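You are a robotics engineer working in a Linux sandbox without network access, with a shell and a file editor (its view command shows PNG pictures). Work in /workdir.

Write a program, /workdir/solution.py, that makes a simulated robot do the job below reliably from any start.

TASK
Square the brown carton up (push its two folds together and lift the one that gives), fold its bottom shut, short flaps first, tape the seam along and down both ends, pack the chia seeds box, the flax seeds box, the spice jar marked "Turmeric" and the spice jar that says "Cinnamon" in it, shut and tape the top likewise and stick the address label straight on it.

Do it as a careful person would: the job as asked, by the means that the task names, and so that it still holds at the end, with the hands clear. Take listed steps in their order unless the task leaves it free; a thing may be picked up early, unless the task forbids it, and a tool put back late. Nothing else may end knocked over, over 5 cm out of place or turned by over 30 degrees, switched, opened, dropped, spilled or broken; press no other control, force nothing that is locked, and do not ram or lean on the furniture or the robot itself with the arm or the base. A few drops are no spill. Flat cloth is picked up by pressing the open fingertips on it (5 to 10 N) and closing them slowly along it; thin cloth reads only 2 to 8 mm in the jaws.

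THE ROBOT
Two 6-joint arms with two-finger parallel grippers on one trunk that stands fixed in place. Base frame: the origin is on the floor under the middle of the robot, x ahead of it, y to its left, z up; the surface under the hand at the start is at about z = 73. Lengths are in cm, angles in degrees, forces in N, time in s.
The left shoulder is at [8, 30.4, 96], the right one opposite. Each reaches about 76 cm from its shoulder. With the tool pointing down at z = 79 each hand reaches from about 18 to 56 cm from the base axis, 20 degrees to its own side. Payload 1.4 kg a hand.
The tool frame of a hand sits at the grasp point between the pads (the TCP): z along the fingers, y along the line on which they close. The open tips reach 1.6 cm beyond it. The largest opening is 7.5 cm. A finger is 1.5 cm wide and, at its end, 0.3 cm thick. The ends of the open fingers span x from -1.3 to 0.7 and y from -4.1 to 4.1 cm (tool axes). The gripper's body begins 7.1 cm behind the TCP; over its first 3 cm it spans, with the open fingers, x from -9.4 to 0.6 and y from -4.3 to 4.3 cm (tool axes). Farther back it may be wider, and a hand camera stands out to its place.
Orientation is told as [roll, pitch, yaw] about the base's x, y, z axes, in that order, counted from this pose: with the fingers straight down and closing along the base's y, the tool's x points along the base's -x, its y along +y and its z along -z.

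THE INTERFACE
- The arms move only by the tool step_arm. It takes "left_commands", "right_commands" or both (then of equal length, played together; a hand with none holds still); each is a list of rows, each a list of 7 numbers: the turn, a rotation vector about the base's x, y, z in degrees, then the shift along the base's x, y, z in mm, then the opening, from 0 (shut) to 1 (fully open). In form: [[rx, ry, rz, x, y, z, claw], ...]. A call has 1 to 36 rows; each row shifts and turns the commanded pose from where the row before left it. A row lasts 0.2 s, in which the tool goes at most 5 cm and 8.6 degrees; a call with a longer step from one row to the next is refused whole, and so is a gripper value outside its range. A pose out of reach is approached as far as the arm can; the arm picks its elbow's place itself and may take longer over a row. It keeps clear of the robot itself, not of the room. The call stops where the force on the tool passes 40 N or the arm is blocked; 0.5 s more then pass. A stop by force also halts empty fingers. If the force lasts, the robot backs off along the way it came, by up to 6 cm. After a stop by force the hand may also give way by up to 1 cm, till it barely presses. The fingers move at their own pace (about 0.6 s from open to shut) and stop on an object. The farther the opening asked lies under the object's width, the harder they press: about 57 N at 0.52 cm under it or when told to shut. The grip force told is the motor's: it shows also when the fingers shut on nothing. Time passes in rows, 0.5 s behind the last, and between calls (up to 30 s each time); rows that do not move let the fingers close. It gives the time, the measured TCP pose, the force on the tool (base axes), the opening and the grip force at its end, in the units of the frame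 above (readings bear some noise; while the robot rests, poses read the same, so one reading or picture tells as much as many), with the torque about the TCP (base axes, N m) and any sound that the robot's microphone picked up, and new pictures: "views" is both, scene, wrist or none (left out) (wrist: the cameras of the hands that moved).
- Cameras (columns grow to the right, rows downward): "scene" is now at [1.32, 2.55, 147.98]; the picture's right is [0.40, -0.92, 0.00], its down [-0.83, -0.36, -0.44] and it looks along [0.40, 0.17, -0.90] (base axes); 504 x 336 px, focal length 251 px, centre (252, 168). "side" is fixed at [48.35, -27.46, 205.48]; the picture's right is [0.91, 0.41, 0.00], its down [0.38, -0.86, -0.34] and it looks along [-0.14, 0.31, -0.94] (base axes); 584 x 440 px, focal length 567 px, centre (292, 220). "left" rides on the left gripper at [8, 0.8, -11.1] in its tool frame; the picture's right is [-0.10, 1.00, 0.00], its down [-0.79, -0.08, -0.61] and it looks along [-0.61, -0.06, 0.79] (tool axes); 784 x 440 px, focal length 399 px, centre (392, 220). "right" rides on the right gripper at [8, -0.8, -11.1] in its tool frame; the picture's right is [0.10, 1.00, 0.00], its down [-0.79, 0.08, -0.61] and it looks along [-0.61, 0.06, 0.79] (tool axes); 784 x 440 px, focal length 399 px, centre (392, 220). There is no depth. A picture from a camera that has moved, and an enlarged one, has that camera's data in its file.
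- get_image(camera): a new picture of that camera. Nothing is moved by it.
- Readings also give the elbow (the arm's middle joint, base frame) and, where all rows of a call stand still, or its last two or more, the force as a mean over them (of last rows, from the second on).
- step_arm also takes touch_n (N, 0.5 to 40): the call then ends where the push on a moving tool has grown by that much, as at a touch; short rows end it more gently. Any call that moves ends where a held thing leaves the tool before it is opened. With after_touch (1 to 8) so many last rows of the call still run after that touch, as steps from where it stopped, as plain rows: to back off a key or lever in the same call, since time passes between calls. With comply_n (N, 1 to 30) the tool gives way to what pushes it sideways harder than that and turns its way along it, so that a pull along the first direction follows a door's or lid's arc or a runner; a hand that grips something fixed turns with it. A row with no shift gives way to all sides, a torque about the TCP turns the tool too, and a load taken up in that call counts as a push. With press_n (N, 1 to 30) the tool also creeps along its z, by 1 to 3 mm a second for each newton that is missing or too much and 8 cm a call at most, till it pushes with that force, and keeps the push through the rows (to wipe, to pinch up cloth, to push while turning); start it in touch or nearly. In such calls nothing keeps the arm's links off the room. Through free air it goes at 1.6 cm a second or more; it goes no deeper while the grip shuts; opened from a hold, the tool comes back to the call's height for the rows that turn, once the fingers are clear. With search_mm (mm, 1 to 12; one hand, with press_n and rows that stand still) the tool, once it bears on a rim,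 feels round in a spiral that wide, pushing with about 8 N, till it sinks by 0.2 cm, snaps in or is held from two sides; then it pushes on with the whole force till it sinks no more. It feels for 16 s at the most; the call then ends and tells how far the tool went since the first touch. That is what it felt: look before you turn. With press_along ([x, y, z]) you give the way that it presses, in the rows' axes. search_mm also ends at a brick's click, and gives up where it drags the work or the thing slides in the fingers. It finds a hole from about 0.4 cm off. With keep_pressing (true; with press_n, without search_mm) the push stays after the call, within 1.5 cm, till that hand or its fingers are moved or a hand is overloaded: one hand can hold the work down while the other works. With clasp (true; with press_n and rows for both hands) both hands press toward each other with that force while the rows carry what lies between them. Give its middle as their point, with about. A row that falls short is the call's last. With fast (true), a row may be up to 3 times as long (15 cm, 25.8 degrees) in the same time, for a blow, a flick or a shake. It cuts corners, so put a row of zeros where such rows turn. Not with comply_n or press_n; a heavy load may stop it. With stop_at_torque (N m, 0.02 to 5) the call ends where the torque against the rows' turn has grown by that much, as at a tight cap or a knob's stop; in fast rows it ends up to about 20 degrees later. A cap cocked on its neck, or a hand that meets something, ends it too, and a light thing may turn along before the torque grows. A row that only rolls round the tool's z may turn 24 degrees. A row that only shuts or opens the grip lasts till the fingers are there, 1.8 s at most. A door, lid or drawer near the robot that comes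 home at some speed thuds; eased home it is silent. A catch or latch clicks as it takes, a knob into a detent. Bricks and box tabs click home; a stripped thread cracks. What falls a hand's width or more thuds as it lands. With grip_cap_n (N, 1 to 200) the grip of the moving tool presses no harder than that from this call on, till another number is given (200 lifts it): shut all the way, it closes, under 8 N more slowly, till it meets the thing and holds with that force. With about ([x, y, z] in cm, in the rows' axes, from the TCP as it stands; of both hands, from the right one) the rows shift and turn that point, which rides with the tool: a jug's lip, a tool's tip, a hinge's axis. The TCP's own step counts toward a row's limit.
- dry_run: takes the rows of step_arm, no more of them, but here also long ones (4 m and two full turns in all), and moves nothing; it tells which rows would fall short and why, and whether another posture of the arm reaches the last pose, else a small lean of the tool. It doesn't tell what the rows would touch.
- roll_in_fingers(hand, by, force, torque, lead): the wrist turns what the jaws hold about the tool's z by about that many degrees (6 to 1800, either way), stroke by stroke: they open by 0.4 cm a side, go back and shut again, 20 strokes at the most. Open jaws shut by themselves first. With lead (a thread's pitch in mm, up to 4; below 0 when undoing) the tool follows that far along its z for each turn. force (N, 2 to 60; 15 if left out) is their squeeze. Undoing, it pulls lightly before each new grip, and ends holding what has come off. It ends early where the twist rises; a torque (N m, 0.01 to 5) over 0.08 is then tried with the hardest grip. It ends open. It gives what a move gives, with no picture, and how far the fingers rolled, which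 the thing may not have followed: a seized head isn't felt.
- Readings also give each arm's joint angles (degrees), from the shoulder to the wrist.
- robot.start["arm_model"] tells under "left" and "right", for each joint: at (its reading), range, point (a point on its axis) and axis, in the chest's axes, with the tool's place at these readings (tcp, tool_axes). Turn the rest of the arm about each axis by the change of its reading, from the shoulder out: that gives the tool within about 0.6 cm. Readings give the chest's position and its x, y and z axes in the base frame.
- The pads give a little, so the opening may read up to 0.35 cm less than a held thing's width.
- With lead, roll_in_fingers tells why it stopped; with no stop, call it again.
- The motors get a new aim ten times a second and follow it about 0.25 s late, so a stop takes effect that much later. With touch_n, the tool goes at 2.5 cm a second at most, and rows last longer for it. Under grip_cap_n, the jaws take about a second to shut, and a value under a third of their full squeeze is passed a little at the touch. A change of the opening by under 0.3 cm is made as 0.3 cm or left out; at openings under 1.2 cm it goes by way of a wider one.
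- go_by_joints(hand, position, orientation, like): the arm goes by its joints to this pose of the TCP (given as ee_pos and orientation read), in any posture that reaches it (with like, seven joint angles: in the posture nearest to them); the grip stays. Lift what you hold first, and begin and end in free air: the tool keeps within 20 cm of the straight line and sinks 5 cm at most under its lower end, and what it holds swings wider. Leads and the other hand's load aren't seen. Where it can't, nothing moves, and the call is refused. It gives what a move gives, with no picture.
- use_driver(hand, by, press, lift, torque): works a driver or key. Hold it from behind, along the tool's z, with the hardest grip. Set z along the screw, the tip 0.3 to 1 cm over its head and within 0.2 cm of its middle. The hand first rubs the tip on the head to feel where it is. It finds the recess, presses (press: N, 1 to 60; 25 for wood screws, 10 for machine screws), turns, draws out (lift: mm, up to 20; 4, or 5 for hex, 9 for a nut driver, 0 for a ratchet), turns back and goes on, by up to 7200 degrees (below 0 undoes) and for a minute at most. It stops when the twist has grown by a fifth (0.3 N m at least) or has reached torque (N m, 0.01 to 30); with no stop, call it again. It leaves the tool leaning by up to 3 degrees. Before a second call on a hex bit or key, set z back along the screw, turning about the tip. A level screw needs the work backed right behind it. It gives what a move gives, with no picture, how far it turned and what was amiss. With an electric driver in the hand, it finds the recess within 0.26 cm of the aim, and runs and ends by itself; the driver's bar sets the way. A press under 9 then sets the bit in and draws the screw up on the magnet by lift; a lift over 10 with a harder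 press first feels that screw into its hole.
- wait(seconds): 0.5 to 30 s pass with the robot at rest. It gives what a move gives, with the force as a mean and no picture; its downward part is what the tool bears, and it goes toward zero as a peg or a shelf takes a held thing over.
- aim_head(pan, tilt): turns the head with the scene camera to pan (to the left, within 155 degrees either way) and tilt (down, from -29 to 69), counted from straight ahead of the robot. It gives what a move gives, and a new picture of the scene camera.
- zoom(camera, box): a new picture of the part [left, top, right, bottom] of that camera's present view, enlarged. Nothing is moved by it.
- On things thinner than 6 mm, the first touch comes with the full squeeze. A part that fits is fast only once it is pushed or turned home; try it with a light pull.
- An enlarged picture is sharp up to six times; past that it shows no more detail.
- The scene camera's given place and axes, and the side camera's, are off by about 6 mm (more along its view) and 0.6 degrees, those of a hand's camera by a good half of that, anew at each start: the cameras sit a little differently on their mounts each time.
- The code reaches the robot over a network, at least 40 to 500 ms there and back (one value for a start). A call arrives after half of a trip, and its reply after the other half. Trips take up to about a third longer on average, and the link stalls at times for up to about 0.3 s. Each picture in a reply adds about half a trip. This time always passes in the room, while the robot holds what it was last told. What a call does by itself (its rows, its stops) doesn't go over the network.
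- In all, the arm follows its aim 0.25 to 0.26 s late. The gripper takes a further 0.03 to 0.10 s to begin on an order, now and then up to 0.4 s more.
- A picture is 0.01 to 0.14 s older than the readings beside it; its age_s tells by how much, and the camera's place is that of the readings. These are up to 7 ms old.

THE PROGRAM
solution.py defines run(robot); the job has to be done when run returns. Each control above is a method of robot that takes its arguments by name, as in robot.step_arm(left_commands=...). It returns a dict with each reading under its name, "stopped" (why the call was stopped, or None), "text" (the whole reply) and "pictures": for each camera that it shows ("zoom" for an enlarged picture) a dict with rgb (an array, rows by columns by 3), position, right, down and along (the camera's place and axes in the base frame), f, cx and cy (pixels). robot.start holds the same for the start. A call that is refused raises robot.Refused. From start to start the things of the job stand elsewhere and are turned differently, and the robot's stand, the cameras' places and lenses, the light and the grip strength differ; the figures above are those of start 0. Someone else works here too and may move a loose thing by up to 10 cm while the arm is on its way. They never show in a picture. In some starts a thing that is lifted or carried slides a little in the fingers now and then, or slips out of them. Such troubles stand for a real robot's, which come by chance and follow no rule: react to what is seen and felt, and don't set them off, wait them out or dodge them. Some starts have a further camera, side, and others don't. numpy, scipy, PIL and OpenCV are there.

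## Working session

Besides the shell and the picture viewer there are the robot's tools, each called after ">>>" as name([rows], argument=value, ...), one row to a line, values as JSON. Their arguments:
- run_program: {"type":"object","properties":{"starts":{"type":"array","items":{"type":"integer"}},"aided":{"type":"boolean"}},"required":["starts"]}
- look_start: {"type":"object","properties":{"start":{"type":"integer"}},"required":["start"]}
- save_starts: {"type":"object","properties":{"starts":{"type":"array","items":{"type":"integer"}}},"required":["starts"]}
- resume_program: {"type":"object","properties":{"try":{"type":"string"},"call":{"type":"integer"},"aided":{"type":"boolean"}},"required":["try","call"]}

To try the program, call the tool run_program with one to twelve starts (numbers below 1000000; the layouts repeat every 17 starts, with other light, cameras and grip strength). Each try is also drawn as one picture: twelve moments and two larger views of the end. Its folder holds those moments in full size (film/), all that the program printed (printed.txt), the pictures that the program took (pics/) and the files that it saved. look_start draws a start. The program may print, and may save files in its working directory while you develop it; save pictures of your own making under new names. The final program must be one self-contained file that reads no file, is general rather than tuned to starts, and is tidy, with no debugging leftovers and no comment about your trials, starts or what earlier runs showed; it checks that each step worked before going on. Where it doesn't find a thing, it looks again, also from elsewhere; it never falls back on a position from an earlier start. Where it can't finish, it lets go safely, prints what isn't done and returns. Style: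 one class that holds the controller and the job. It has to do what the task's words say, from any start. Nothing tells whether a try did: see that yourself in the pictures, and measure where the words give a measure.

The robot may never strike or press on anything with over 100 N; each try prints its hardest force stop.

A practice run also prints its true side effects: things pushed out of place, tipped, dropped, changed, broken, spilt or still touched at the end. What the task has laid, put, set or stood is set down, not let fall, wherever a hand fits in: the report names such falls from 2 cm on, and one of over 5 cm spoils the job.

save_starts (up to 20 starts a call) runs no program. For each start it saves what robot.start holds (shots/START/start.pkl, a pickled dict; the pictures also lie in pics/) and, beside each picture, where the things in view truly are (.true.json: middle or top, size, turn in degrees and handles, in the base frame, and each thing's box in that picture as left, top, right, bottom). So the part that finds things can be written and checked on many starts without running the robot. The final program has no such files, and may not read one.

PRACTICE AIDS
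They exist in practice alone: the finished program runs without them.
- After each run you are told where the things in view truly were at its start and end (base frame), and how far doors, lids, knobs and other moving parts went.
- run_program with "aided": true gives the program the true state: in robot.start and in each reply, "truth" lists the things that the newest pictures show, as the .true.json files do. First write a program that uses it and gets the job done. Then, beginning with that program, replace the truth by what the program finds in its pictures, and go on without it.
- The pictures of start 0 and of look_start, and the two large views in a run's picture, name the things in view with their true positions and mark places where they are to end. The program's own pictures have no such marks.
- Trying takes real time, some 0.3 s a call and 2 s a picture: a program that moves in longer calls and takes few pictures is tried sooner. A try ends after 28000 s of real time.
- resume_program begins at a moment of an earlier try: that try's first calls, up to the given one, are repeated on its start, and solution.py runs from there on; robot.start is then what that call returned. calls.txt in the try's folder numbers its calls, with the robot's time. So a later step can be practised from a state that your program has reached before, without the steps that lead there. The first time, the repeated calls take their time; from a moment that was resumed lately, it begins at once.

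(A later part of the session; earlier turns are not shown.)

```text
truly, at the end (base frame, cm): brown carton middle [51.8, -15.2, 78.0], turned -51.0 degrees; chia seeds box middle [50.5, -20.5, 77.4], turned -141.0 degrees; brown carton inside top [46.7, -19.4, 73.8], turned -51.0 degrees; flax seeds box middle [46.6, -15.5, 77.4], turned 38.0 degrees; spice jar middle [45.8, -24.4, 77.2], turned 20.0 degrees; spice jar middle [42.1, -19.0, 77.2], turned -115.0 degrees; address label middle [48.7, -17.4, 83.0], turned -139.0 degrees; red tape gun middle [43.7, -58.3, 76.4], turned 2.0 degrees; parcel fittings tray middle [44.2, -58.5, 73.4], turned -88.0 degrees; brown carton back wall middle [41.5, -23.7, 78.0], turned to 90.4 degrees (shut 90.0, open 0.0); lid middle [45.7, -24.4, 80.2], turned 20.0 degrees; brown carton back top flap middle [44.1, -21.6, 82.8], turned to 90.2 degrees (shut 90.0, open 0.0)
truly, parts that move: brown carton left bottom flap turns from 90 (shut) to 0 (open) degrees: 0 at the start, 0 to 111.7 on the way, 89.6 at the end; brown carton front bottom flap turns from 90 (shut) to 0 (open) degrees: 0 at the start, -0.7 to 90.4 on the way, 90 at the end; brown carton back bottom flap turns from 90 (shut) to 0 (open) degrees: 0 at the start, -12.9 to 90.4 on the way, 90 at the end; brown carton left wall turns from 90 (shut) to 0 (open) degrees: 2 at the start, 2 to 135 on the way, 89.6 at the end; brown carton back wall turns from 90 (shut) to 0 (open) degrees: 178 at the start, 45 to 178 on the way, 90.4 at the end; brown carton left top flap turns from 90 (shut) to 0 (open) degrees: 0 at the start, 0 to 99.9 on the way, 89.9 at the end; brown carton front top flap turns from 90 (shut) to 0 (open) degrees: 0 at the start, -11.4 to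 90.4 on the way, 90.2 at the end; brown carton back top flap turns from 90 (shut) to 0 (open) degrees: 0 at the start, 0 to 90.4 on the way, 90.2 at the end
The carton is packed, taped and labelled.

start 181: the program ran to its end; ended at 1528 s after 573 calls; force stops 0; side effects: none; picture: runs/108_start181/film.png
truly, at the start (base frame, cm): brown carton middle [41.4, -8.6, 73.2], turned -72.0 degrees; chia seeds box middle [46.1, 31.5, 77.2], turned -137.0 degrees; brown carton inside top [37.3, -9.9, 79.8], turned -72.0 degrees; flax seeds box middle [37.8, 24.7, 77.2], turned -146.0 degrees; spice jar middle [40.6, 37.9, 77.0], turned -131.0 degrees; spice jar middle [32.4, 31.3, 77.0], turned -149.0 degrees; address label middle [48.4, 20.3, 81.0], turned -141.0 degrees; lid middle [32.4, 31.3, 79.9], turned -149.0 degrees; lid middle [40.6, 37.9, 79.9], turned -131.0 degrees; brown carton left bottom flap middle [33.2, -8.5, 73.8], turned to 0.0 degrees (shut 90.0, open 0.0); brown carton front bottom flap middle [33.6, -11.1, 73.2], turned to 0.0 degrees (shut 90.0, open 0.0); brown carton left wall middle [40.6, -6.2, 73.8], turned to 2.0 degrees (shut 90.0, open 0.0); parcel parts tray middle [44.6, 25.1, 73.4], turned -141.0 degrees; brown carton back bottom flap middle [37.5, -23.4, 74.0], turned to 0.0 degrees (shut 90.0, open 0.0); label feeder middle [50.8, 17.4, 77.2], turned -141.0 degrees; brown carton left top flap middle [48.0, -3.9, 73.8], turned to 0.0 degrees (shut 90.0, open 0.0)
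truly, at the end (base frame, cm): brown carton middle [53.3, -14.2, 78.0], turned -49.0 degrees; chia seeds box middle [51.8, -19.7, 77.4], turned -139.0 degrees; brown carton inside top [48.2, -18.6, 73.8], turned -49.0 degrees; flax seeds box middle [47.9, -15.0, 77.4], turned -135.0 degrees; spice jar middle [47.7, -23.2, 77.2], turned 76.0 degrees; spice jar middle [43.9, -18.1, 77.2], turned -110.0 degrees; address label middle [50.4, -16.6, 83.0], turned -139.0 degrees; red tape gun middle [44.4, -46.0, 76.4], turned 2.0 degrees; parcel fittings tray middle [44.4, -46.3, 73.4], turned -88.0 degrees; brown carton back wall middle [43.2, -23.1, 78.0], turned to 90.6 degrees (shut 90.0, open 0.0)
truly, parts that move: brown carton left bottom flap turns from 90 (shut) to 0 (open) degrees: 0 at the start, 0 to 109.1 on the way, 89.6 at the end; brown carton front bottom flap turns from 90 (shut) to 0 (open) degrees: 0 at the start, -1.4 to 90.4 on the way, 90 at the end; brown carton left wall turns from 90 (shut) to 0 (open) degrees: 2 at the start, 2 to 134.1 on the way, 89.4 at the end; brown carton back bottom flap turns from 90 (shut) to 0 (open) degrees: 0 at the start, -12.7 to 90.4 on the way, 90 at the end; brown carton left top flap turns from 90 (shut) to 0 (open) degrees: 0 at the start, 0 to 99.9 on the way, 89.9 at the end; brown carton front top flap turns from 90 (shut) to 0 (open) degrees: 0 at the start, -10.5 to 90.4 on the way, 90.2 at the end; brown carton back wall turns from 90 (shut) to 0 (open) degrees: 178 at the start, 45.9 to 178 on the way, 90.6 at the end; brown carton back top flap turns from 90 (shut) to 0 (open) degrees: 0 at the start, 0 to 90.4 on the way, 90.2 at the end
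The carton is packed, taped and labelled.

start 182: the program ran to its end; ended at 648 s after 254 calls; force stops 0; side effects: none; picture: runs/108_start182/film.png
truly, at the start (base frame, cm): brown carton middle [40.8, -10.3, 73.2], turned 5.0 degrees; chia seeds box middle [40.4, 27.9, 77.2], turned -20.0 degrees; brown carton inside top [41.2, -14.5, 79.8], turned 5.0 degrees; flax seeds box middle [50.2, 23.5, 77.2], turned -29.0 degrees; spice jar middle [37.2, 20.0, 77.0], turned -14.0 degrees; spice jar middle [46.8, 15.8, 77.0], turned -32.0 degrees; address label middle [49.3, 35.0, 81.0], turned -24.0 degrees; brown carton left top flap middle [37.7, -2.8, 73.8], turned to 0.0 degrees (shut 90.0, open 0.0); brown carton left wall middle [38.3, -10.5, 73.8], turned to 2.0 degrees (shut 90.0, open 0.0); brown carton front top flap middle [40.1, -2.2, 73.2], turned to 0.0 degrees (shut 90.0, open 0.0); brown carton left bottom flap middle [39.0, -18.3, 73.8], turned to 0.0 degrees (shut 90.0, open 0.0); brown carton front bottom flap middle [41.5, -18.4, 73.2], turned to 0.0 degrees (shut 90.0, open 0.0); lid middle [37.2, 20.0, 79.9], turned -14.0 degrees; label feeder middle [50.8, 38.5, 77.2], turned -24.0 degrees; lid middle [46.8, 15.8, 79.9], turned -32.0 degrees; brown carton back top flap middle [53.1, -1.1, 74.0], turned to 0.0 degrees (shut 90.0, open 0.0)
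truly, at the end (base frame, cm): brown carton middle [49.8, -8.0, 73.2], turned -96.0 degrees; chia seeds box middle [40.4, 27.9, 77.2], turned -20.0 degrees; brown carton inside top [45.6, -7.6, 79.8], turned -96.0 degrees; flax seeds box middle [50.2, 23.5, 77.2], turned -29.0 degrees; spice jar middle [37.2, 20.0, 77.0], turned -14.0 degrees; spice jar middle [46.8, 15.8, 77.0], turned -32.0 degrees; address label middle [49.3, 35.0, 81.0], turned -24.0 degrees; red tape gun middle [42.9, -46.7, 76.4], turned 3.0 degrees; parcel fittings tray middle [43.0, -47.2, 73.4], turned -87.0 degrees; label feeder middle [50.8, 38.5, 77.2], turned -24.0 degrees; lid middle [37.2, 20.0, 79.9], turned -14.0 degrees
truly, parts that move: brown carton left top flap turns from 90 (shut) to 0 (open) degrees: 0 at the start, 0 to 0.5 on the way, 0.4 at the end; brown carton left wall turns from 90 (shut) to 0 (open) degrees: 2 at the start, 2 to 2 on the way, 2 at the end; brown carton front top flap turns from 90 (shut) to 0 (open) degrees: 0 at the start, 0 to 0 on the way, 0 at the end; brown carton left bottom flap turns from 90 (shut) to 0 (open) degrees: 0 at the start, 0 to 0.5 on the way, 0.4 at the end; brown carton front bottom flap turns from 90 (shut) to 0 (open) degrees: 0 at the start, 0 to 0 on the way, 0 at the end; brown carton back top flap turns from 90 (shut) to 0 (open) degrees: 0 at the start, 0 to 0 on the way, 0 at the end; brown carton back wall turns from 90 (shut) to 0 (open) degrees: 178 at the start, 178 to 178 on the way, 178 at the end; brown carton back bottom flap turns from 90 (shut) to 0 (open) degrees: 0 at the start, 0 to 0.6 on the way, 0.5 at the end
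   TROUBLE the carton is no longer where it was
Gave up: the carton is no longer where it was. Not done: square the carton up, stand the c

start 183: the program ran to its end; ended at 1495 s after 549 calls; force stops 0; side effects: none; picture: runs/108_start183/film.png
truly, at the start (base frame, cm): brown carton middle [51.3, -6.8, 73.2], turned -70.0 degrees; chia seeds box middle [55.8, 38.9, 77.2], turned -172.0 degrees; brown carton inside top [47.3, -8.3, 79.8], turned -70.0 degrees; flax seeds box middle [45.1, 38.1, 77.2], turned 179.0 degrees; spice jar middle [55.0, 47.4, 77.0], turned -166.0 degrees; spice jar middle [44.5, 46.6, 77.0], turned 176.0 degrees; address label middle [51.3, 28.4, 81.0], turned -176.0 degrees; brown carton left bottom flap middle [43.1, -7.1, 73.8], turned to 0.0 degrees (shut 90.0, open 0.0); brown carton front bottom flap middle [43.6, -9.6, 73.2], turned to 0.0 degrees (shut 90.0, open 0.0); lid middle [44.5, 46.6, 79.9], turned 176.0 degrees; brown carton left wall middle [50.4, -4.5, 73.8], turned to 2.0 degrees (shut 90.0, open 0.0); brown carton back bottom flap middle [48.0, -21.8, 74.0], turned to 0.0 degrees (shut 90.0, open 0.0); brown carton left top flap middle [57.7, -1.9, 73.8], turned to 0.0 degrees (shut 90.0, open 0.0); brown carton front top flap middle [58.9, -4.1, 73.2], turned to 0.0 degrees (shut 90.0, open 0.0); lid middle [55.0, 47.4, 79.9], turned -166.0 degrees; brown carton back wall middle [55.6, -19.1, 74.0], turned to 178.0 degrees (shut 90.0, open 0.0)
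truly, at the end (base frame, cm): brown carton middle [52.8, -13.6, 78.0], turned -48.0 degrees; chia seeds box middle [52.2, -19.1, 77.4], turned -140.0 degrees; brown carton inside top [47.8, -18.0, 73.8], turned -48.0 degrees; flax seeds box middle [47.7, -13.9, 77.4], turned -139.0 degrees; spice jar middle [47.3, -23.2, 77.2], turned 111.0 degrees; spice jar middle [43.3, -18.0, 77.2], turned -172.0 degrees; address label middle [50.2, -16.4, 83.0], turned -136.0 degrees; parcel fittings tray middle [49.3, -45.0, 73.4], turned -86.0 degrees; red tape gun middle [49.4, -45.0, 76.4], turned 5.0 degrees; brown carton back wall middle [42.9, -22.6, 78.0], turned to 90.6 degrees (shut 90.0, open 0.0)
truly, parts that move: brown carton left bottom flap turns from 90 (shut) to 0 (open) degrees: 0 at the start, 0 to 107.8 on the way, 89.6 at the end; brown carton front bottom flap turns from 90 (shut) to 0 (open) degrees: 0 at the start, -3.1 to 90.4 on the way, 90 at the end; brown carton left wall turns from 90 (shut) to 0 (open) degrees: 2 at the start, 2 to 134.3 on the way, 89.4 at the end; brown carton back bottom flap turns from 90 (shut) to 0 (open) degrees: 0 at the start, -12.7 to 90.4 on the way, 90 at the end; brown carton left top flap turns from 90 (shut) to 0 (open) degrees: 0 at the start, 0 to 99.1 on the way, 89.9 at the end; brown carton front top flap turns from 90 (shut) to 0 (open) degrees: 0 at the start, -9.9 to 90.4 on the way, 90.2 at the end; brown carton back wall turns from 90 (shut) to 0 (open) degrees: 178 at the start, 45.7 to 178 on the way, 90.6 at the end; brown carton right bottom flap turns from 90 (shut) to 0 (open) degrees: -0 at the start, -1.8 to 103.1 on the way, 89.8 at the end
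The carton is packed, taped and labelled.

start 184: the program ran to its end; ended at 1535 s after 592 calls; force stops 0; side effects: none; picture: runs/108_start184/film.png
truly, at the start (base frame, cm): brown carton middle [39.9, -26.1, 73.2], turned -88.0 degrees; chia seeds box middle [42.0, 12.3, 77.2], turned -93.0 degrees; brown carton inside top [35.7, -26.2, 79.9], turned -88.0 degrees; flax seeds box middle [40.7, 1.6, 77.2], turned -102.0 degrees; spice jar middle [33.5, 13.1, 77.0], turned -87.0 degrees; spice jar middle [32.2, 2.7, 77.0], turned -105.0 degrees; address label middle [51.4, 5.8, 81.0], turned -97.0 degrees; brown carton left bottom flap middle [32.1, -23.8, 73.8], turned to 0.0 degrees (shut 90.0, open 0.0); brown carton front bottom flap middle [31.8, -26.3, 73.2], turned to -0.0 degrees (shut 90.0, open 0.0); brown carton left wall middle [39.8, -23.6, 73.8], turned to 2.0 degrees (shut 90.0, open 0.0); brown carton left top flap middle [47.6, -23.3, 73.8], turned to 0.0 degrees (shut 90.0, open 0.0); brown carton back bottom flap middle [32.2, -39.3, 74.0], turned to 0.0 degrees (shut 90.0, open 0.0); brown carton front top flap middle [48.1, -25.8, 73.2], turned to -0.0 degrees (shut 90.0, open 0.0); lid middle [32.2, 2.7, 79.9], turned -105.0 degrees; brown carton back wall middle [40.3, -39.1, 74.0], turned to 178.0 degrees (shut 90.0, open 0.0); lid middle [33.5, 13.1, 79.9], turned -87.0 degrees
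truly, at the end (base frame, cm): brown carton middle [50.7, -15.9, 78.0], turned -51.0 degrees; chia seeds box middle [49.5, -21.1, 77.4], turned -142.0 degrees; brown carton inside top [45.5, -20.1, 73.8], turned -51.0 degrees; flax seeds box middle [45.3, -16.3, 77.4], turned 39.0 degrees; spice jar middle [44.3, -23.5, 77.1], turned -63.0 degrees; spice jar middle [40.8, -19.5, 77.2], turned -125.0 degrees; address label middle [47.5, -17.7, 83.0], turned -141.0 degrees; red tape gun middle [43.1, -61.7, 76.4], turned 1.0 degrees; parcel fittings tray middle [43.2, -61.9, 73.4], turned -89.0 degrees; brown carton back wall middle [40.3, -24.4, 78.0], turned to 90.4 degrees (shut 90.0, open 0.0); brown carton back top flap middle [42.9, -22.3, 82.8], turned to 90.2 degrees (shut 90.0, open 0.0)
truly, parts that move: brown carton left bottom flap turns from 90 (shut) to 0 (open) degrees: 0 at the start, -0.5 to 108.4 on the way, 89.6 at the end; brown carton front bottom flap turns from 90 (shut) to 0 (open) degrees: -0 at the start, -0.5 to 90.4 on the way, 90 at the end; brown carton left wall turns from 90 (shut) to 0 (open) degrees: 2 at the start, 2 to 135 on the way, 89.6 at the end; brown carton left top flap turns from 90 (shut) to 0 (open) degrees: 0 at the start, 0 to 99.9 on the way, 89.9 at the end; brown carton back bottom flap turns from 90 (shut) to 0 (open) degrees: 0 at the start, -14 to 90.4 on the way, 90 at the end; brown carton front top flap turns from 90 (shut) to 0 (open) degrees: -0 at the start, -13.8 to 90.4 on the way, 90.2 at the end; brown carton back wall turns from 90 (shut) to 0 (open) degrees: 178 at the start, 45 to 178 on the way, 90.4 at the end; brown carton back top flap turns from 90 (shut) to 0 (open) degrees: 0 at the start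, -0.2 to 90.4 on the way, 90.2 at the end
The carton is packed, taped and labelled.

start 185: the program ran to its end; ended at 1632 s after 600 calls; force stops 0; side effects: none; picture: runs/108_start185/film.png
truly, at the start (base frame, cm): brown carton middle [51.7, -17.8, 73.2], turned -101.0 degrees; chia seeds box middle [50.8, 9.1, 77.2], turned 46.0 degrees; brown carton inside top [47.6, -17.0, 79.8], turned -101.0 degrees; flax seeds box middle [58.8, 16.2, 77.2], turned 37.0 degrees; spice jar middle [56.6, 2.9, 77.0], turned 52.0 degrees; spice jar middle [64.4, 9.9, 77.0], turned 34.0 degrees; address label middle [47.9, 20.1, 81.0], turned 42.0 degrees; brown carton left bottom flap middle [44.6, -13.9, 73.8], turned to 0.0 degrees (shut 90.0, open 0.0); brown carton front bottom flap middle [43.7, -16.3, 73.2], turned to 0.0 degrees (shut 90.0, open 0.0); brown carton back bottom flap middle [41.2, -29.0, 74.0], turned to 0.0 degrees (shut 90.0, open 0.0); brown carton left wall middle [52.2, -15.4, 73.8], turned to 2.0 degrees (shut 90.0, open 0.0); label feeder middle [45.4, 23.0, 77.2], turned 42.0 degrees; lid middle [56.6, 2.9, 79.9], turned 52.0 degrees; brown carton back wall middle [49.2, -30.6, 74.0], turned to 178.0 degrees (shut 90.0, open 0.0); brown carton left top flap middle [59.8, -16.9, 73.8], turned to 0.0 degrees (shut 90.0, open 0.0); brown carton front top flap middle [59.7, -19.4, 73.2], turned to 0.0 degrees (shut 90.0, open 0.0)
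truly, at the end (base frame, cm): brown carton middle [51.8, -14.2, 78.0], turned -48.0 degrees; chia seeds box middle [50.8, -20.0, 77.4], turned 43.0 degrees; brown carton inside top [46.8, -18.7, 73.8], turned -48.0 degrees; flax seeds box middle [46.4, -15.3, 77.4], turned 41.0 degrees; spice jar middle [46.3, -23.5, 77.2], turned -57.0 degrees; spice jar middle [41.8, -18.0, 77.2], turned -62.0 degrees; address label middle [49.2, -17.0, 83.0], turned 41.0 degrees; parcel fittings tray middle [53.3, -56.9, 73.4], turned -88.0 degrees; red tape gun middle [53.2, -56.4, 76.4], turned 2.0 degrees; brown carton back wall middle [41.9, -23.2, 78.0], turned to 90.6 degrees (shut 90.0, open 0.0); brown carton back top flap middle [44.4, -21.0, 82.8], turned to 90.2 degrees (shut 90.0, open 0.0); lid middle [46.3, -23.5, 80.2], turned -57.0 degrees
truly, parts that move: brown carton left bottom flap turns from 90 (shut) to 0 (open) degrees: 0 at the start, -0.7 to 108.4 on the way, 89.6 at the end; brown carton front bottom flap turns from 90 (shut) to 0 (open) degrees: 0 at the start, -0.5 to 90.4 on the way, 90 at the end; brown carton back bottom flap turns from 90 (shut) to 0 (open) degrees: 0 at the start, -12.8 to 90.4 on the way, 90 at the end; brown carton left wall turns from 90 (shut) to 0 (open) degrees: 2 at the start, 2 to 135 on the way, 89.4 at the end; brown carton back wall turns from 90 (shut) to 0 (open) degrees: 178 at the start, 45 to 178 on the way, 90.6 at the end; brown carton left top flap turns from 90 (shut) to 0 (open) degrees: 0 at the start, 0 to 98.3 on the way, 89.9 at the end; brown carton front top flap turns from 90 (shut) to 0 (open) degrees: 0 at the start, -9.4 to 90.4 on the way, 90.2 at the end; brown carton back top flap turns from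 90 (shut) to 0 (open) degrees: 0 at the start, 0 to 90.4 on the way, 90.2 at the end
The carton is packed, taped and labelled.

start 186: the program ran to its end; ended at 1447 s after 577 calls; force stops 0; side effects: kit label is still touched; picture: runs/108_start186/film.png
truly, at the start (base frame, cm): brown carton middle [45.8, -10.5, 73.2], turned -88.0 degrees; chia seeds box middle [38.1, 24.2, 77.2], turned -19.0 degrees; brown carton inside top [41.5, -10.6, 79.8], turned -88.0 degrees; flax seeds box middle [47.9, 20.0, 77.2], turned -28.0 degrees; spice jar middle [34.9, 16.4, 77.0], turned -13.0 degrees; spice jar middle [44.5, 12.2, 77.0], turned -31.0 degrees; address label middle [46.9, 31.4, 81.0], turned -23.0 degrees; brown carton left bottom flap middle [37.9, -8.2, 73.8], turned to 0.0 degrees (shut 90.0, open 0.0); brown carton front bottom flap middle [37.6, -10.7, 73.2], turned to 0.0 degrees (shut 90.0, open 0.0); lid middle [34.9, 16.4, 79.9], turned -13.0 degrees; brown carton left wall middle [45.7, -7.9, 73.8], turned to 2.0 degrees (shut 90.0, open 0.0); brown carton back bottom flap middle [38.0, -23.7, 74.0], turned to 0.0 degrees (shut 90.0, open 0.0); lid middle [44.5, 12.2, 79.9], turned -31.0 degrees; label feeder middle [48.4, 34.9, 77.2], turned -23.0 degrees; brown carton back wall middle [46.2, -23.4, 74.0], turned to 178.0 degrees (shut 90.0, open 0.0); brown carton left top flap middle [53.4, -7.7, 73.8], turned to 0.0 degrees (shut 90.0, open 0.0)
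truly, at the end (base frame, cm): brown carton middle [52.4, -14.2, 78.0], turned -49.0 degrees; chia seeds box middle [51.6, -19.7, 77.4], turned 41.0 degrees; brown carton inside top [47.4, -18.6, 73.8], turned -49.0 degrees; flax seeds box middle [47.4, -14.6, 77.4], turned 40.0 degrees; spice jar middle [47.2, -23.5, 77.2], turned 58.0 degrees; spice jar middle [43.3, -18.5, 77.2], turned 40.0 degrees; address label middle [20.4, 54.3, 95.9], turned 86.0 degrees; red tape gun middle [42.1, -49.3, 76.4], turned 26.0 degrees; parcel fittings tray middle [44.3, -46.9, 73.4], turned -98.0 degrees; label feeder middle [48.2, 35.0, 77.2], turned -25.0 degrees; brown carton back wall middle [42.4, -23.1, 78.0], turned to 90.6 degrees (shut 90.0, open 0.0)
truly, parts that move: brown carton left bottom flap turns from 90 (shut) to 0 (open) degrees: 0 at the start, -0.4 to 106.4 on the way, 89.6 at the end; brown carton front bottom flap turns from 90 (shut) to 0 (open) degrees: 0 at the start, -3.1 to 90.4 on the way, 90 at the end; brown carton left wall turns from 90 (shut) to 0 (open) degrees: 2 at the start, 2 to 89.4 on the way, 89.4 at the end; brown carton back bottom flap turns from 90 (shut) to 0 (open) degrees: 0 at the start, -13.4 to 90.4 on the way, 90 at the end; brown carton back wall turns from 90 (shut) to 0 (open) degrees: 178 at the start, 47 to 178 on the way, 90.6 at the end; brown carton left top flap turns from 90 (shut) to 0 (open) degrees: 0 at the start, 0 to 99.9 on the way, 89.9 at the end; brown carton front top flap turns from 90 (shut) to 0 (open) degrees: 0 at the start, -12 to 90.4 on the way, 90.3 at the end; brown carton right bottom flap turns from 90 (shut) to 0 (open) degrees: -0 at the start, -0.4 to 106 on the way, 89.6 at the end
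   TROUBLE the label is not on the carton
Gave up: the label is not on the carton. Not done: stick the label on, put the tape gun ba

start 187: the program ran to its end; ended at 1649 s after 623 calls; force stops 0; side effects: none; picture: runs/108_start187/film.png
truly, at the start (base frame, cm): brown carton middle [33.4, -1.2, 73.2], turned -84.0 degrees; chia seeds box middle [35.5, 38.8, 77.2], turned -134.0 degrees; brown carton inside top [29.2, -1.6, 79.8], turned -84.0 degrees; flax seeds box middle [27.5, 31.7, 77.2], turned -143.0 degrees; spice jar middle [29.7, 45.1, 77.0], turned -128.0 degrees; spice jar middle [21.9, 38.1, 77.0], turned -146.0 degrees; address label middle [38.4, 27.8, 81.0], turned -138.0 degrees; lid middle [21.9, 38.1, 79.9], turned -146.0 degrees; lid middle [29.7, 45.1, 79.9], turned -128.0 degrees; brown carton left bottom flap middle [25.4, 0.6, 73.8], turned to 0.0 degrees (shut 90.0, open 0.0); brown carton front bottom flap middle [25.3, -2.0, 73.2], turned to 0.0 degrees (shut 90.0, open 0.0); brown carton left wall middle [33.1, 1.3, 73.8], turned to 2.0 degrees (shut 90.0, open 0.0); brown carton left top flap middle [40.8, 2.1, 73.8], turned to 0.0 degrees (shut 90.0, open 0.0); brown carton back bottom flap middle [26.5, -14.9, 74.0], turned to 0.0 degrees (shut 90.0, open 0.0); parcel parts tray middle [34.3, 32.4, 73.4], turned -138.0 degrees; brown carton front top flap middle [41.5, -0.4, 73.2], turned to 0.0 degrees (shut 90.0, open 0.0)
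truly, at the end (base frame, cm): brown carton middle [51.7, -13.3, 78.0], turned -48.0 degrees; chia seeds box middle [51.0, -18.5, 77.4], turned -140.0 degrees; brown carton inside top [46.7, -17.7, 73.8], turned -48.0 degrees; flax seeds box middle [46.7, -13.6, 77.4], turned 41.0 degrees; spice jar middle [47.0, -22.4, 77.2], turned -113.0 degrees; address label middle [48.9, -15.7, 83.0], turned -137.0 degrees; red tape gun middle [32.4, -42.1, 76.4], turned 1.0 degrees; parcel fittings tray middle [33.0, -42.7, 73.4], turned -89.0 degrees; parcel parts tray middle [34.3, 32.4, 73.4], turned -138.0 degrees; label feeder middle [40.9, 25.0, 77.2], turned -138.0 degrees; brown carton back wall middle [41.8, -22.3, 78.0], turned to 90.7 degrees (shut 90.0, open 0.0)
truly, parts that move: brown carton left bottom flap turns from 90 (shut) to 0 (open) degrees: 0 at the start, -0.4 to 110 on the way, 89.6 at the end; brown carton front bottom flap turns from 90 (shut) to 0 (open) degrees: 0 at the start, -3.7 to 90.4 on the way, 90 at the end; brown carton left wall turns from 90 (shut) to 0 (open) degrees: 2 at the start, 2 to 89.4 on the way, 89.3 at the end; brown carton left top flap turns from 90 (shut) to 0 (open) degrees: 0 at the start, 0 to 98.4 on the way, 89.9 at the end; brown carton back bottom flap turns from 90 (shut) to 0 (open) degrees: 0 at the start, -13.8 to 90.4 on the way, 90 at the end; brown carton front top flap turns from 90 (shut) to 0 (open) degrees: 0 at the start, -9.3 to 90.4 on the way, 90.2 at the end; brown carton back wall turns from 90 (shut) to 0 (open) degrees: 178 at the start, 48 to 178 on the way, 90.7 at the end; brown carton back top flap turns from 90 (shut) to 0 (open) degrees: 0 at the start, 0 to 90.4 on the way, 90.2 at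 the end
   TROUBLE an arm was stopped: stopped in row 5 (left hand): the held thing left the tool;
The carton is packed, taped and labelled.

start 188: the program ran to its end; ended at 1686 s after 601 calls; force stops 0; side effects: none; picture: runs/108_start188/film.png
truly, at the start (base frame, cm): brown carton middle [40.9, -8.2, 73.2], turned -102.0 degrees; chia seeds box middle [47.4, 16.7, 77.2], turned 97.0 degrees; brown carton inside top [36.8, -7.4, 79.8], turned -102.0 degrees; flax seeds box middle [46.8, 27.3, 77.2], turned 88.0 degrees; spice jar middle [55.9, 17.3, 77.0], turned 103.0 degrees; spice jar middle [55.3, 27.8, 77.0], turned 85.0 degrees; address label middle [37.0, 21.3, 81.0], turned 93.0 degrees; label feeder middle [33.2, 21.1, 77.2], turned 93.0 degrees; parcel parts tray middle [43.1, 21.6, 73.4], turned 93.0 degrees; brown carton left bottom flap middle [33.8, -4.2, 73.8], turned to 0.0 degrees (shut 90.0, open 0.0); brown carton front bottom flap middle [32.9, -6.6, 73.2], turned to 0.0 degrees (shut 90.0, open 0.0); lid middle [55.3, 27.8, 79.9], turned 85.0 degrees; brown carton back bottom flap middle [30.3, -19.3, 74.0], turned to 0.0 degrees (shut 90.0, open 0.0); lid middle [55.9, 17.3, 79.9], turned 103.0 degrees; brown carton left wall middle [41.4, -5.8, 73.8], turned to 2.0 degrees (shut 90.0, open 0.0); brown carton back wall middle [38.3, -20.9, 74.0], turned to 178.0 degrees (shut 90.0, open 0.0)
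truly, at the end (base frame, cm): brown carton middle [52.0, -14.5, 78.0], turned -48.0 degrees; chia seeds box middle [51.0, -19.9, 77.4], turned -138.0 degrees; brown carton inside top [47.0, -19.0, 73.8], turned -48.0 degrees; flax seeds box middle [46.5, -15.0, 77.4], turned -139.0 degrees; spice jar middle [45.7, -22.7, 77.1], turned -51.0 degrees; spice jar middle [42.5, -18.8, 77.2], turned -140.0 degrees; address label middle [48.9, -17.0, 83.0], turned 43.0 degrees; red tape gun middle [44.0, -49.0, 76.4], turned 11.0 degrees; parcel fittings tray middle [44.3, -49.3, 73.4], turned -79.0 degrees; label feeder middle [33.2, 21.1, 77.2], turned 93.0 degrees; brown carton back wall middle [42.0, -23.4, 78.0], turned to 90.2 degrees (shut 90.0, open 0.0); brown carton back top flap middle [44.5, -21.2, 82.8], turned to 90.2 degrees (shut 90.0, open 0.0)
truly, parts that move: brown carton left bottom flap turns from 90 (shut) to 0 (open) degrees: 0 at the start, 0 to 109 on the way, 89.6 at the end; brown carton front bottom flap turns from 90 (shut) to 0 (open) degrees: 0 at the start, -2.4 to 90.4 on the way, 90 at the end; brown carton back bottom flap turns from 90 (shut) to 0 (open) degrees: 0 at the start, -13.8 to 90.4 on the way, 90 at the end; brown carton left wall turns from 90 (shut) to 0 (open) degrees: 2 at the start, 2 to 89.9 on the way, 89.8 at the end; brown carton back wall turns from 90 (shut) to 0 (open) degrees: 178 at the start, 46.8 to 178 on the way, 90.2 at the end; brown carton left top flap turns from 90 (shut) to 0 (open) degrees: 0 at the start, 0 to 99.9 on the way, 89.9 at the end; brown carton front top flap turns from 90 (shut) to 0 (open) degrees: 0 at the start, -12.4 to 90.4 on the way, 90.2 at the end; brown carton back top flap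 turns from 90 (shut) to 0 (open) degrees: 0 at the start, -1.2 to 90.4 on the way, 90.2 at the end
   TROUBLE an arm was stopped: stopped in row 5 (left hand): the held thing left the tool;
The carton is packed, taped and labelled.
```

```bash
cd /workdir; sed -n '/00look/,$p' runs/108_start182/log.txt | grep -v "found" | cut -c1-130 | head -40; grep -n "def confirm" -A24 src/f_survey.py | head -70
```

```text
[66] 00looktablover t=150 real=213 cpu=31
   confirm carton 0.36 720
   overlap 0.5540093
   confirm carton 0.41 704
   overlap 0.56353563
   confirm carton 0.51 331
   overlap 0.30538753
[94] in ['square_up', 'start_opening', 'confirm_carton']
   TROUBLE the carton is no longer where it was
  SEARCH q=1.31 at [50.  -9.2 79.8] yaw -95.5 skew 4 up [ 0.  0. -0. -0.] [107]  
   confirm carton 0.51 331
   overlap 0.24553655
[111] in ['square_up', 'start_opening', 'confirm_carton']
   TROUBLE the carton is no longer where it was
  SEARCH q=1.32 at [50.  -9.2 79.8] yaw -95.6 skew 4 up [ 0.  0. -0. -0.] [124]  
   confirm carton 0.52 334
   overlap 0.31389213
[127] in ['square_up', 'start_opening', 'confirm_carton']
   TROUBLE the carton is no longer where it was
  SEARCH q=1.34 at [50.  -9.2 79.8] yaw -95.6 skew 4 up [ 0.  0. -0. -0.] [141]  
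   confirm carton 0.52 342
   overlap 0.30697685
[145] in ['square_up', 'start_opening', 'confirm_carton']
   TROUBLE the carton is no longer where it was
  SEARCH q=1.32 at [50.  -9.2 79.8] yaw -95.6 skew 4 up [ 0.  0. -0.  0.] [158]  
   confirm carton 0.47 357
   overlap 0.46770534
   pinned -0.33 0.26
  m q=1.24 at [50.6 -9.9 79.8] yaw -95.0 skew 5 up [ 0.  0. -0.  0.] [175]  
  SEARCH q=1.32 at [50.7 -9.9 79.8] yaw -94.8 skew 4 up [ 0.  0.  0. -0.] [179]  
   confirm carton 0.56 268
   overlap 0.38894442
   pinned 0.27 0.04
  m q=1.28 at [50.7 -7.  79.8] yaw -93.6 skew 4 up [ 0.  0.  0. -0.] [208]  
   confirm carton 0.46 364
   overlap 0.52160865
   pinned 0.05 0.00
  m q=1.33 at [52.1 -4.6 79.8] yaw -95.1 skew 4 up [-0.  0.  0. -0.] [233]  
   confirm carton 0.42 637
   overlap 0.8444998
238:    def confirm(self, name, solids, model):
239-        """Makes sure, with the hands already near, that a thing has not been moved. Returns the picture."""
240-        picture = self.look(np.concatenate([corners(solid) for solid in solids]))
241-        picture['balls'] = picture['balls'][0], picture['balls'][1] + .3
242-        picture['solids'] = [solid for other in (*THINGS, 'tape gun') if other != name for solid in self.solids[other]]
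243-        _, quality = fit_model([picture], lambda v: model(shift((*v, 0))), (0, 0), (.3, .3), (.18, .08))
244-        seen = edge_points(picture, model, np.eye(4), .08)[2]
245-        self.note('confirm', name, quality * (seen + 10) / (seen + 1e-9), int(seen))
246-        if seen > 60 and quality < .12 * seen / (seen + 10):
247-            raise Trouble(f'the {name} is no longer where it was')
248-        return picture
249-
250:    def confirm_carton(self):
251-        def model(change):
252-            return outline(carton_solids(dict(self.carton, frame=change @ self.carton['frame'])))
253-
254-        solids = carton_solids(self.carton)
255-        share = overlap(self.for_carton(self.confirm('carton', solids, model)), solids)
256-        self.note('overlap', share)
257-        if share < .35:
258-            raise Trouble('the carton is no longer where it was')
```

```bash
cd /workdir && sed -n '/14tape/,$p' runs/108_start186/log.txt | grep -v "found" | cut -c1-150 | head -16; grep -h "  label \[\|stuck\|twist" runs/108_start*/log.txt runs/100_start*/log.txt | tr -d '\n' | sed 's/   label/\nlabel/g' | cut -c1-150; ls runs/108_start186/pics | tail -42 | grep png | tr '\n' ' '
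```

```text
[491] 14tapetop t=1330 real=1586 cpu=81
   check [1.05 0.87 0.89] 0.44 105.88
   label [ 0.05 -0.82  2.71  1.41] 0.48
   stuck [-0.29 -0.77  0.14] 0.21
[517] in ['stick_label', 'find_stuck_label']
   TROUBLE the label is not on the carton
  SEARCH q=1.19 at [ 47.2 -18.6  78.2] yaw -49.1 skew 91 up [90. 90. 90. 90.] [530]  
   stuck [-0.17 -0.76  0.19] 0.22
[531] in ['stick_label', 'find_stuck_label']
   TROUBLE the label is not on the carton
  SEARCH q=1.19 at [ 47.2 -18.6  78.2] yaw -49.1 skew 91 up [90. 90. 90. 90.] [544]  
   stuck [-0.19 -0.77 -0.  ] 0.21
[545] in ['stick_label', 'find_stuck_label']
   TROUBLE the label is not on the carton
  SEARCH q=1.19 at [ 47.2 -18.6  78.2] yaw -49.0 skew 91 up [90. 90. 90. 90.] [558]  
   stuck [-0.19 -0.77 -0.19] 0.21

label [ 0.19  0.14 -0.43  0.7 ] 0.52   stuck [0.05 0.22 1.38] 0.56   stuck [0.05 0.24 1.14] 0.56   twist 1.14
label [ 0.63 -0.24  5.54  0.87] 0.41   stuck [-0.12  0.39 -4.92] 0.61   stuck [-0.12  0.39 -5.02] 0.61   twist -5.02
label [-0.01 -0.36  0.76  0.85] 0.48   stuck [ 0.35 -0.08  0.24] 0.67   stuck [ 0.36 -0.08  0.23] 0.68   twist 0.23
label [ 0.52 -0.16 -1.81  0.71] 0.50   stuck [0.02 0.23 1.85] 0.57   stuck [0.01 0.23 1.84] 0.57   twist 1.84
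label [-0.13  0.14 -0.62  0.82] 0.50   stuck [-0.1   0.16  0.32] 0.53   stuck [-0.1   0.16  0.32] 0.53   twist 0.32
label [-0.42  0.05 -0.78  0.86] 0.47   stuck [-0.43  0.25  1.87] 0.66   stuck [-0.43  0.25  1.86] 0.66   twist 1.86
label [ 0.47  0.04 -0.72  0.9 ] 0.57   stuck [ 0.54  0.   -0.27] 0.58   stuck [ 0.53  0.   -0.2 ] 0.58   twist -0.20
label [ 0.21 -0.21 -0.3   1.18] 0.53   stuck [ 0.43 -0.18 -0.53] 0.55   stuck [ 0.45 -0.18 -0.56] 0.55   twist -0.56
label [ 0.05 -0.82  2.71  1.41] 0.48   stuck [-0.29 -0.77  0.14] 0.21[517] in ['stick_label', 'find_stuck_label']   stuck [-0.17 -0.76  0.19] 0.22[531
label [-0.06  0.09  0.28  0.86] 0.54   stuck [0.07 0.12 0.77] 0.67   stuck [0.07 0.12 0.75] 0.67   twist 0.75
label [-0.12  0.07  0.17  1.18] 0.51   stuck [ 0.09 -0.08  0.32] 0.57   stuck [ 0.09 -0.08  0.32] 0.57   twist 0.32
label [ 0.53 -1.09  1.49  1.14] 0.54   stuck [ 0.4   0.24 -0.64] 0.67   stuck [ 0.4   0.24 -0.69] 0.67   twist -0.69
label [-0.32  0.05 -0.1   0.96] 0.47   stuck [-0.39  0.17  0.85] 0.65   stuck [-0.4   0.17  0.92] 0.65   twist 0.92
label [ 0.11 -0.23  0.58  1.14] 0.56   stuck [ 0.41 -0.23  1.26] 0.60   stuck [ 0.41 -0.23  1.33] 0.59   twist 1.33
label [ 0.41 -0.65  0.77  1.22] 0.50   stuck [ 0.55 -0.08 -1.05] 0.64   stuck [ 0.55 -0.08 -1.05] 0.64   twist -1.05
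label [-0.1   0.06 -1.24  0.81] 0.54   stuck [ 0.27  0.33 -0.32] 0.69   stuck [ 0.28  0.33 -0.32] 0.69   twist -0.32   TROUBLE the roller got stuck   
label [-0.06 -0.19  1.17  1.13] 0.45   stuck [ 0.25 -0.26  2.01] 0.63   stuck [ 0.25 -0.26  1.99] 0.63   twist 1.99
label [ 0.19 -0.15  0.13  0.91] 0.52   stuck [ 0.8   0.25 -0.51] 0.76   stuck [ 0.8   0.25 -0.51] 0.76   twist -0.51
label [ 0.33 -0.25 -0.37  0.94] 0.49   stuck [ 0.68 -0.   -0.62] 0.65   stuck [ 0.68 -0.01 -0.77] 0.65   twist -0.77
label [ 0.19 -0.    1.89  0.89] 0.44   stuck [0.1  0.23 1.31] 0.58   stuck [0.09 0.24 1.57] 0.59   twist 1.57
label [-0.09  0.15 -0.52  0.78] 0.48   stuck [0.03 0.12 1.65] 0.58   stuck [0.04 0.11 1.65] 0.58   twist 1.65
607_zoom.png 608_zoom.png 609_zoom.png 610_zoom.png 611_zoom.png 612_zoom.png 613_zoom.png 614_zoom.png 616_zoom.png 620_zoom.png 621_zoom.png 622_zoom.png 623_zoom.png 624_zoom.png 625_zoom.png 626_zoom.png 627_zoom.png 628_zoom.png 629_zoom.png 630_zoom.png 634_zoom.png 
```

```bash
cd /workdir && ls && wc -l src/*.py && cat src/l_label.py
```

```text
S.py
__pycache__
build
dev
exp
from
last
lg
lib.py
mk
pics
py
runs
shots
solution.py
src
start0
tools
view
   272 src/a_geometry.py
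   249 src/b_models.py
   251 src/b_vision.py
   314 src/c_control.py
    82 src/d_capture.py
    95 src/e_calibrate.py
   258 src/f_survey.py
   214 src/g_open.py
   171 src/h_carry.py
   131 src/i_fold.py
    94 src/j_gun.py
   158 src/j_tape.py
   174 src/k_pack.py
   120 src/l_label.py
   119 src/m_job.py
     4 src/z_run.py
  2706 total

    # ------------------------------------------------------------ the label

    @staticmethod
    def laying_way(label, grip):
        """Poses in which a hand brings the label down to a pose, and then draws out from under it."""
        down, end = label @ grip, label[..., :3, 0] * (1, 1, 0)
        return np.stack([shift(3 * Z) @ down, down, shift(2.5 * end) @ down @ shift(-Z),
                         shift(3 * end + 3 * Z) @ down @ shift(-2 * Z)], -3)

    def label_plans(self, hand):
        """Ways in which a hand pinches the label's free end, peels it off and lays it along the seam."""
        heading, side, aside = grid(np.arange(-90, 91, 15), [1, -1], [-1.9, 0, 1.9])
        level = -np.column_stack([cos(heading), sin(heading), 0 * heading])
        pads = np.column_stack([3.65 + 0 * aside, aside, 0 * aside])
        deep = np.minimum(.85 / (cos(heading) + 1e-9), (2.9 - aside * np.sign(heading)) / (abs(sin(heading)) + 1e-9)) < 1.75
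        level, pads, side = level[deep], pads[deep], side[deep]
        grips = tool(level, side[:, None] * np.cross(Z, level), pads + .7 * level)
        label = self.place_of('label') @ shift(FEEDER_HEIGHT * Z)
        nose = -LABEL_SIZE[0] / 2 * X
        peeled = label @ shift(np.outer([0, 0, 0, 4], Z)) @ turn(Y, [0, -12, -25, -25], nose)
        along, across, tilt = grid([-3, -1.5, 0, 1.5, 3], [3.1, -3.1], [10, 15, 20, 27])
        places = carton_top(self.carton) @ standing(along, across, 90 + 90 * SIDE[hand], 0)
        laid = places @ turn(Y, -tilt, nose)
        laying = np.array([self.rate(hand, self.laying_way(laid, grip), self.obstacles(), opening=1.2, tips=2, other=())
                           for grip in grips])
        laying_cost = tilt / 60 + abs(along) / 15
        plans = []
        for grip, ahead, pad, rating in zip(grips, level, pads, laying):
            last = np.argmax(np.minimum(rating, .7) - laying_cost)
            for pitch in 0, 10, 20, 30:
                pitched = shift(pad) @ turn(np.cross(Z, ahead), pitch) @ shift(-pad) @ grip
                take = np.concatenate([label @ shift(np.outer([-4, -2], ahead)) @ pitched, peeled @ pitched])
                taking, = self.rate(hand, take[None], self.obstacles(), opening=np.r_[2.2, 2.2, 2.2, 0, 0, 0], tips=4, other=())
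                plans.append({'rating': min(taking, rating[last], .7), 'hand': hand, 'grip': grip, 'take': take, 'place': places[last],
                              'laid': laid[last], 'cost': laying_cost[last] + pitch / 60 + (1 + ahead[0]) / 5 + abs(pad[1]) / 20
                              - SIDE[hand] / 8})
        return plans

    def peel_label(self, plan):
        hand = plan['hand']
        self.park(OTHER[hand])
        self.travel(hand, plan['take'][0], 2.2, hold=2)
        take = shift(self.check_thing('label', hand)) @ plan['take']
        take = take @ self.steer(hand, take[:3])
        self.move(hand, take[2], opening=0, hold=6, grip_cap_n=200)
        self.move(hand, *take[3:], step=.5)
        self.load[hand] = label_load(plan['grip'])

    def measure_label(self, hand):
        """Corrects how the label sits in the fingers, from the head's view of it. Returns how well it fits."""
        frame = self.hand_pose(hand) @ self.load[hand]['frame']
        picture = self.look(corners(slab(frame, (14, 11, 1))), 5)
        values, quality = fit_best([picture], lambda v: label_model(frame @ standing(*v[:3], 0), v[3]),
                                   [(0, 0, yaw, 1) for yaw in (0, -12, 12)], (.4, .4, 5, .5), keep=2, blurs=(.5, .25, .12, .06))
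        self.note('label', values, quality)
        if quality < .2:
            raise Trouble('the label is not in the fingers')
        if (abs(values[:3]) > (.5, .5, 2.5)).any():
            self.load[hand] = label_load(np.linalg.inv(self.load[hand]['frame'] @ standing(*values[:3], 0)))

    def dabs(self, hands, label, places, opening, other=None):
        """One of the hands, and poses in which its fingertips, side by side across a lying label, are over places and on them."""
        lean, twist, side = grid(np.arange(-45, 56, 10), [0, 15, -15, 30, -30], [1, -1])
        grips = turn(Z, twist) @ tool(np.outer(sin(lean), X) - np.outer(cos(lean), Z), np.outer(side, X), np.zeros(3))
        ways = label @ shift([(x, 0, z) for x in places for z in (2.5, 0)]) @ grips[:, None]
        rating = np.concatenate([self.rate(hand, ways, self.obstacles(), opening=opening, tips=4, other=other) for hand in hands])
        cost = np.tile(abs(lean - 15) / 60 + abs(twist) / 40, len(hands))
        which, index = divmod(self.best('press the label on', rating, cost), len(ways))
        return hands[which], ways[index].reshape(-1, 2, 4, 4)

    def lay_label(self, plan):
        """Sets the held label's nose on the carton, holds it down there and draws the pinching fingers out."""
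        hand, presser = plan['hand'], OTHER[plan['hand']]
        self.travel(hand, self.laying_way(plan['laid'], plan['grip'])[0], hold=2)
        self.measure_label(hand)
        above, down, out, away = self.laying_way(plan['laid'], np.linalg.inv(self.load[hand]['frame']))
        over, on = self.dabs([presser], plan['place'], [-3.4], 3.2, self.along(hand, down))[1][0]
        correction = self.steer(hand, [above, (above + down) / 2])
        self.move(hand, down @ correction, step=.4, hold=2)
        self.load[hand] = None
        self.travel(presser, shift(2 * Z) @ over, 3.2, hold=0)
        self.move(presser, over, on, pushing(on, -8 * Z), step=1, hold=2)
        self.grip(hand, 1.2)
        self.move(hand, out @ correction, away, step=.5)
        self.move(presser, on, over)

    def press_label(self, label):
        """Dabs the lying label down from its nose to its end."""
        for opening in 3.8, 0:
            hand, way = self.dabs(list(SIDE), label, np.linspace(-3.7, 3.7, 6), opening, ())
            self.park(OTHER[hand])
            self.travel(hand, way[0, 0], opening, hold=0)
            self.move(hand, *[waypoint for over, on in way for waypoint in (over, on, pushing(on, -7 * Z), on, over)], step=1.3)

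    def find_stuck_label(self, expected):
        """Where the label lies on the carton."""
        picture = self.look(corners(slab(expected, (18, 14, 1))), 5)
        values, quality = fit_best([picture], lambda v: label_model(expected @ standing(*v, -.3)),
                                   [(0, 0, yaw) for yaw in (0, -10, 10)], (.8, .8, 5), keep=2)
        self.note('stuck', values, quality)
        if quality < .3:
            raise Trouble('the label is not on the carton')
        return expected @ standing(*values, 0)

    def stick_label(self):
        """Takes the label from its feeder and sticks it on the carton's top, along the seam."""
        if not self.label_plan or not self.label_plan['peeled']:
            self.label_plan = dict(self.best_plan('stick the label on', self.label_plans('left') + self.label_plans('right')), peeled=False)
            self.peel_label(self.label_plan)
            self.label_plan['peeled'] = True
        if self.load[self.label_plan['hand']]:
            self.lay_label(self.label_plan)
        self.park()
        self.press_label(self.find_stuck_label(self.label_plan['place']))
        self.park()
        twist = wrap(yaw_of(self.find_stuck_label(self.label_plan['place'])) - yaw_of(self.carton['frame']), 180)
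        self.note('twist', twist)
        if abs(twist) > 10:
            raise Trouble('the label sits askew')
```

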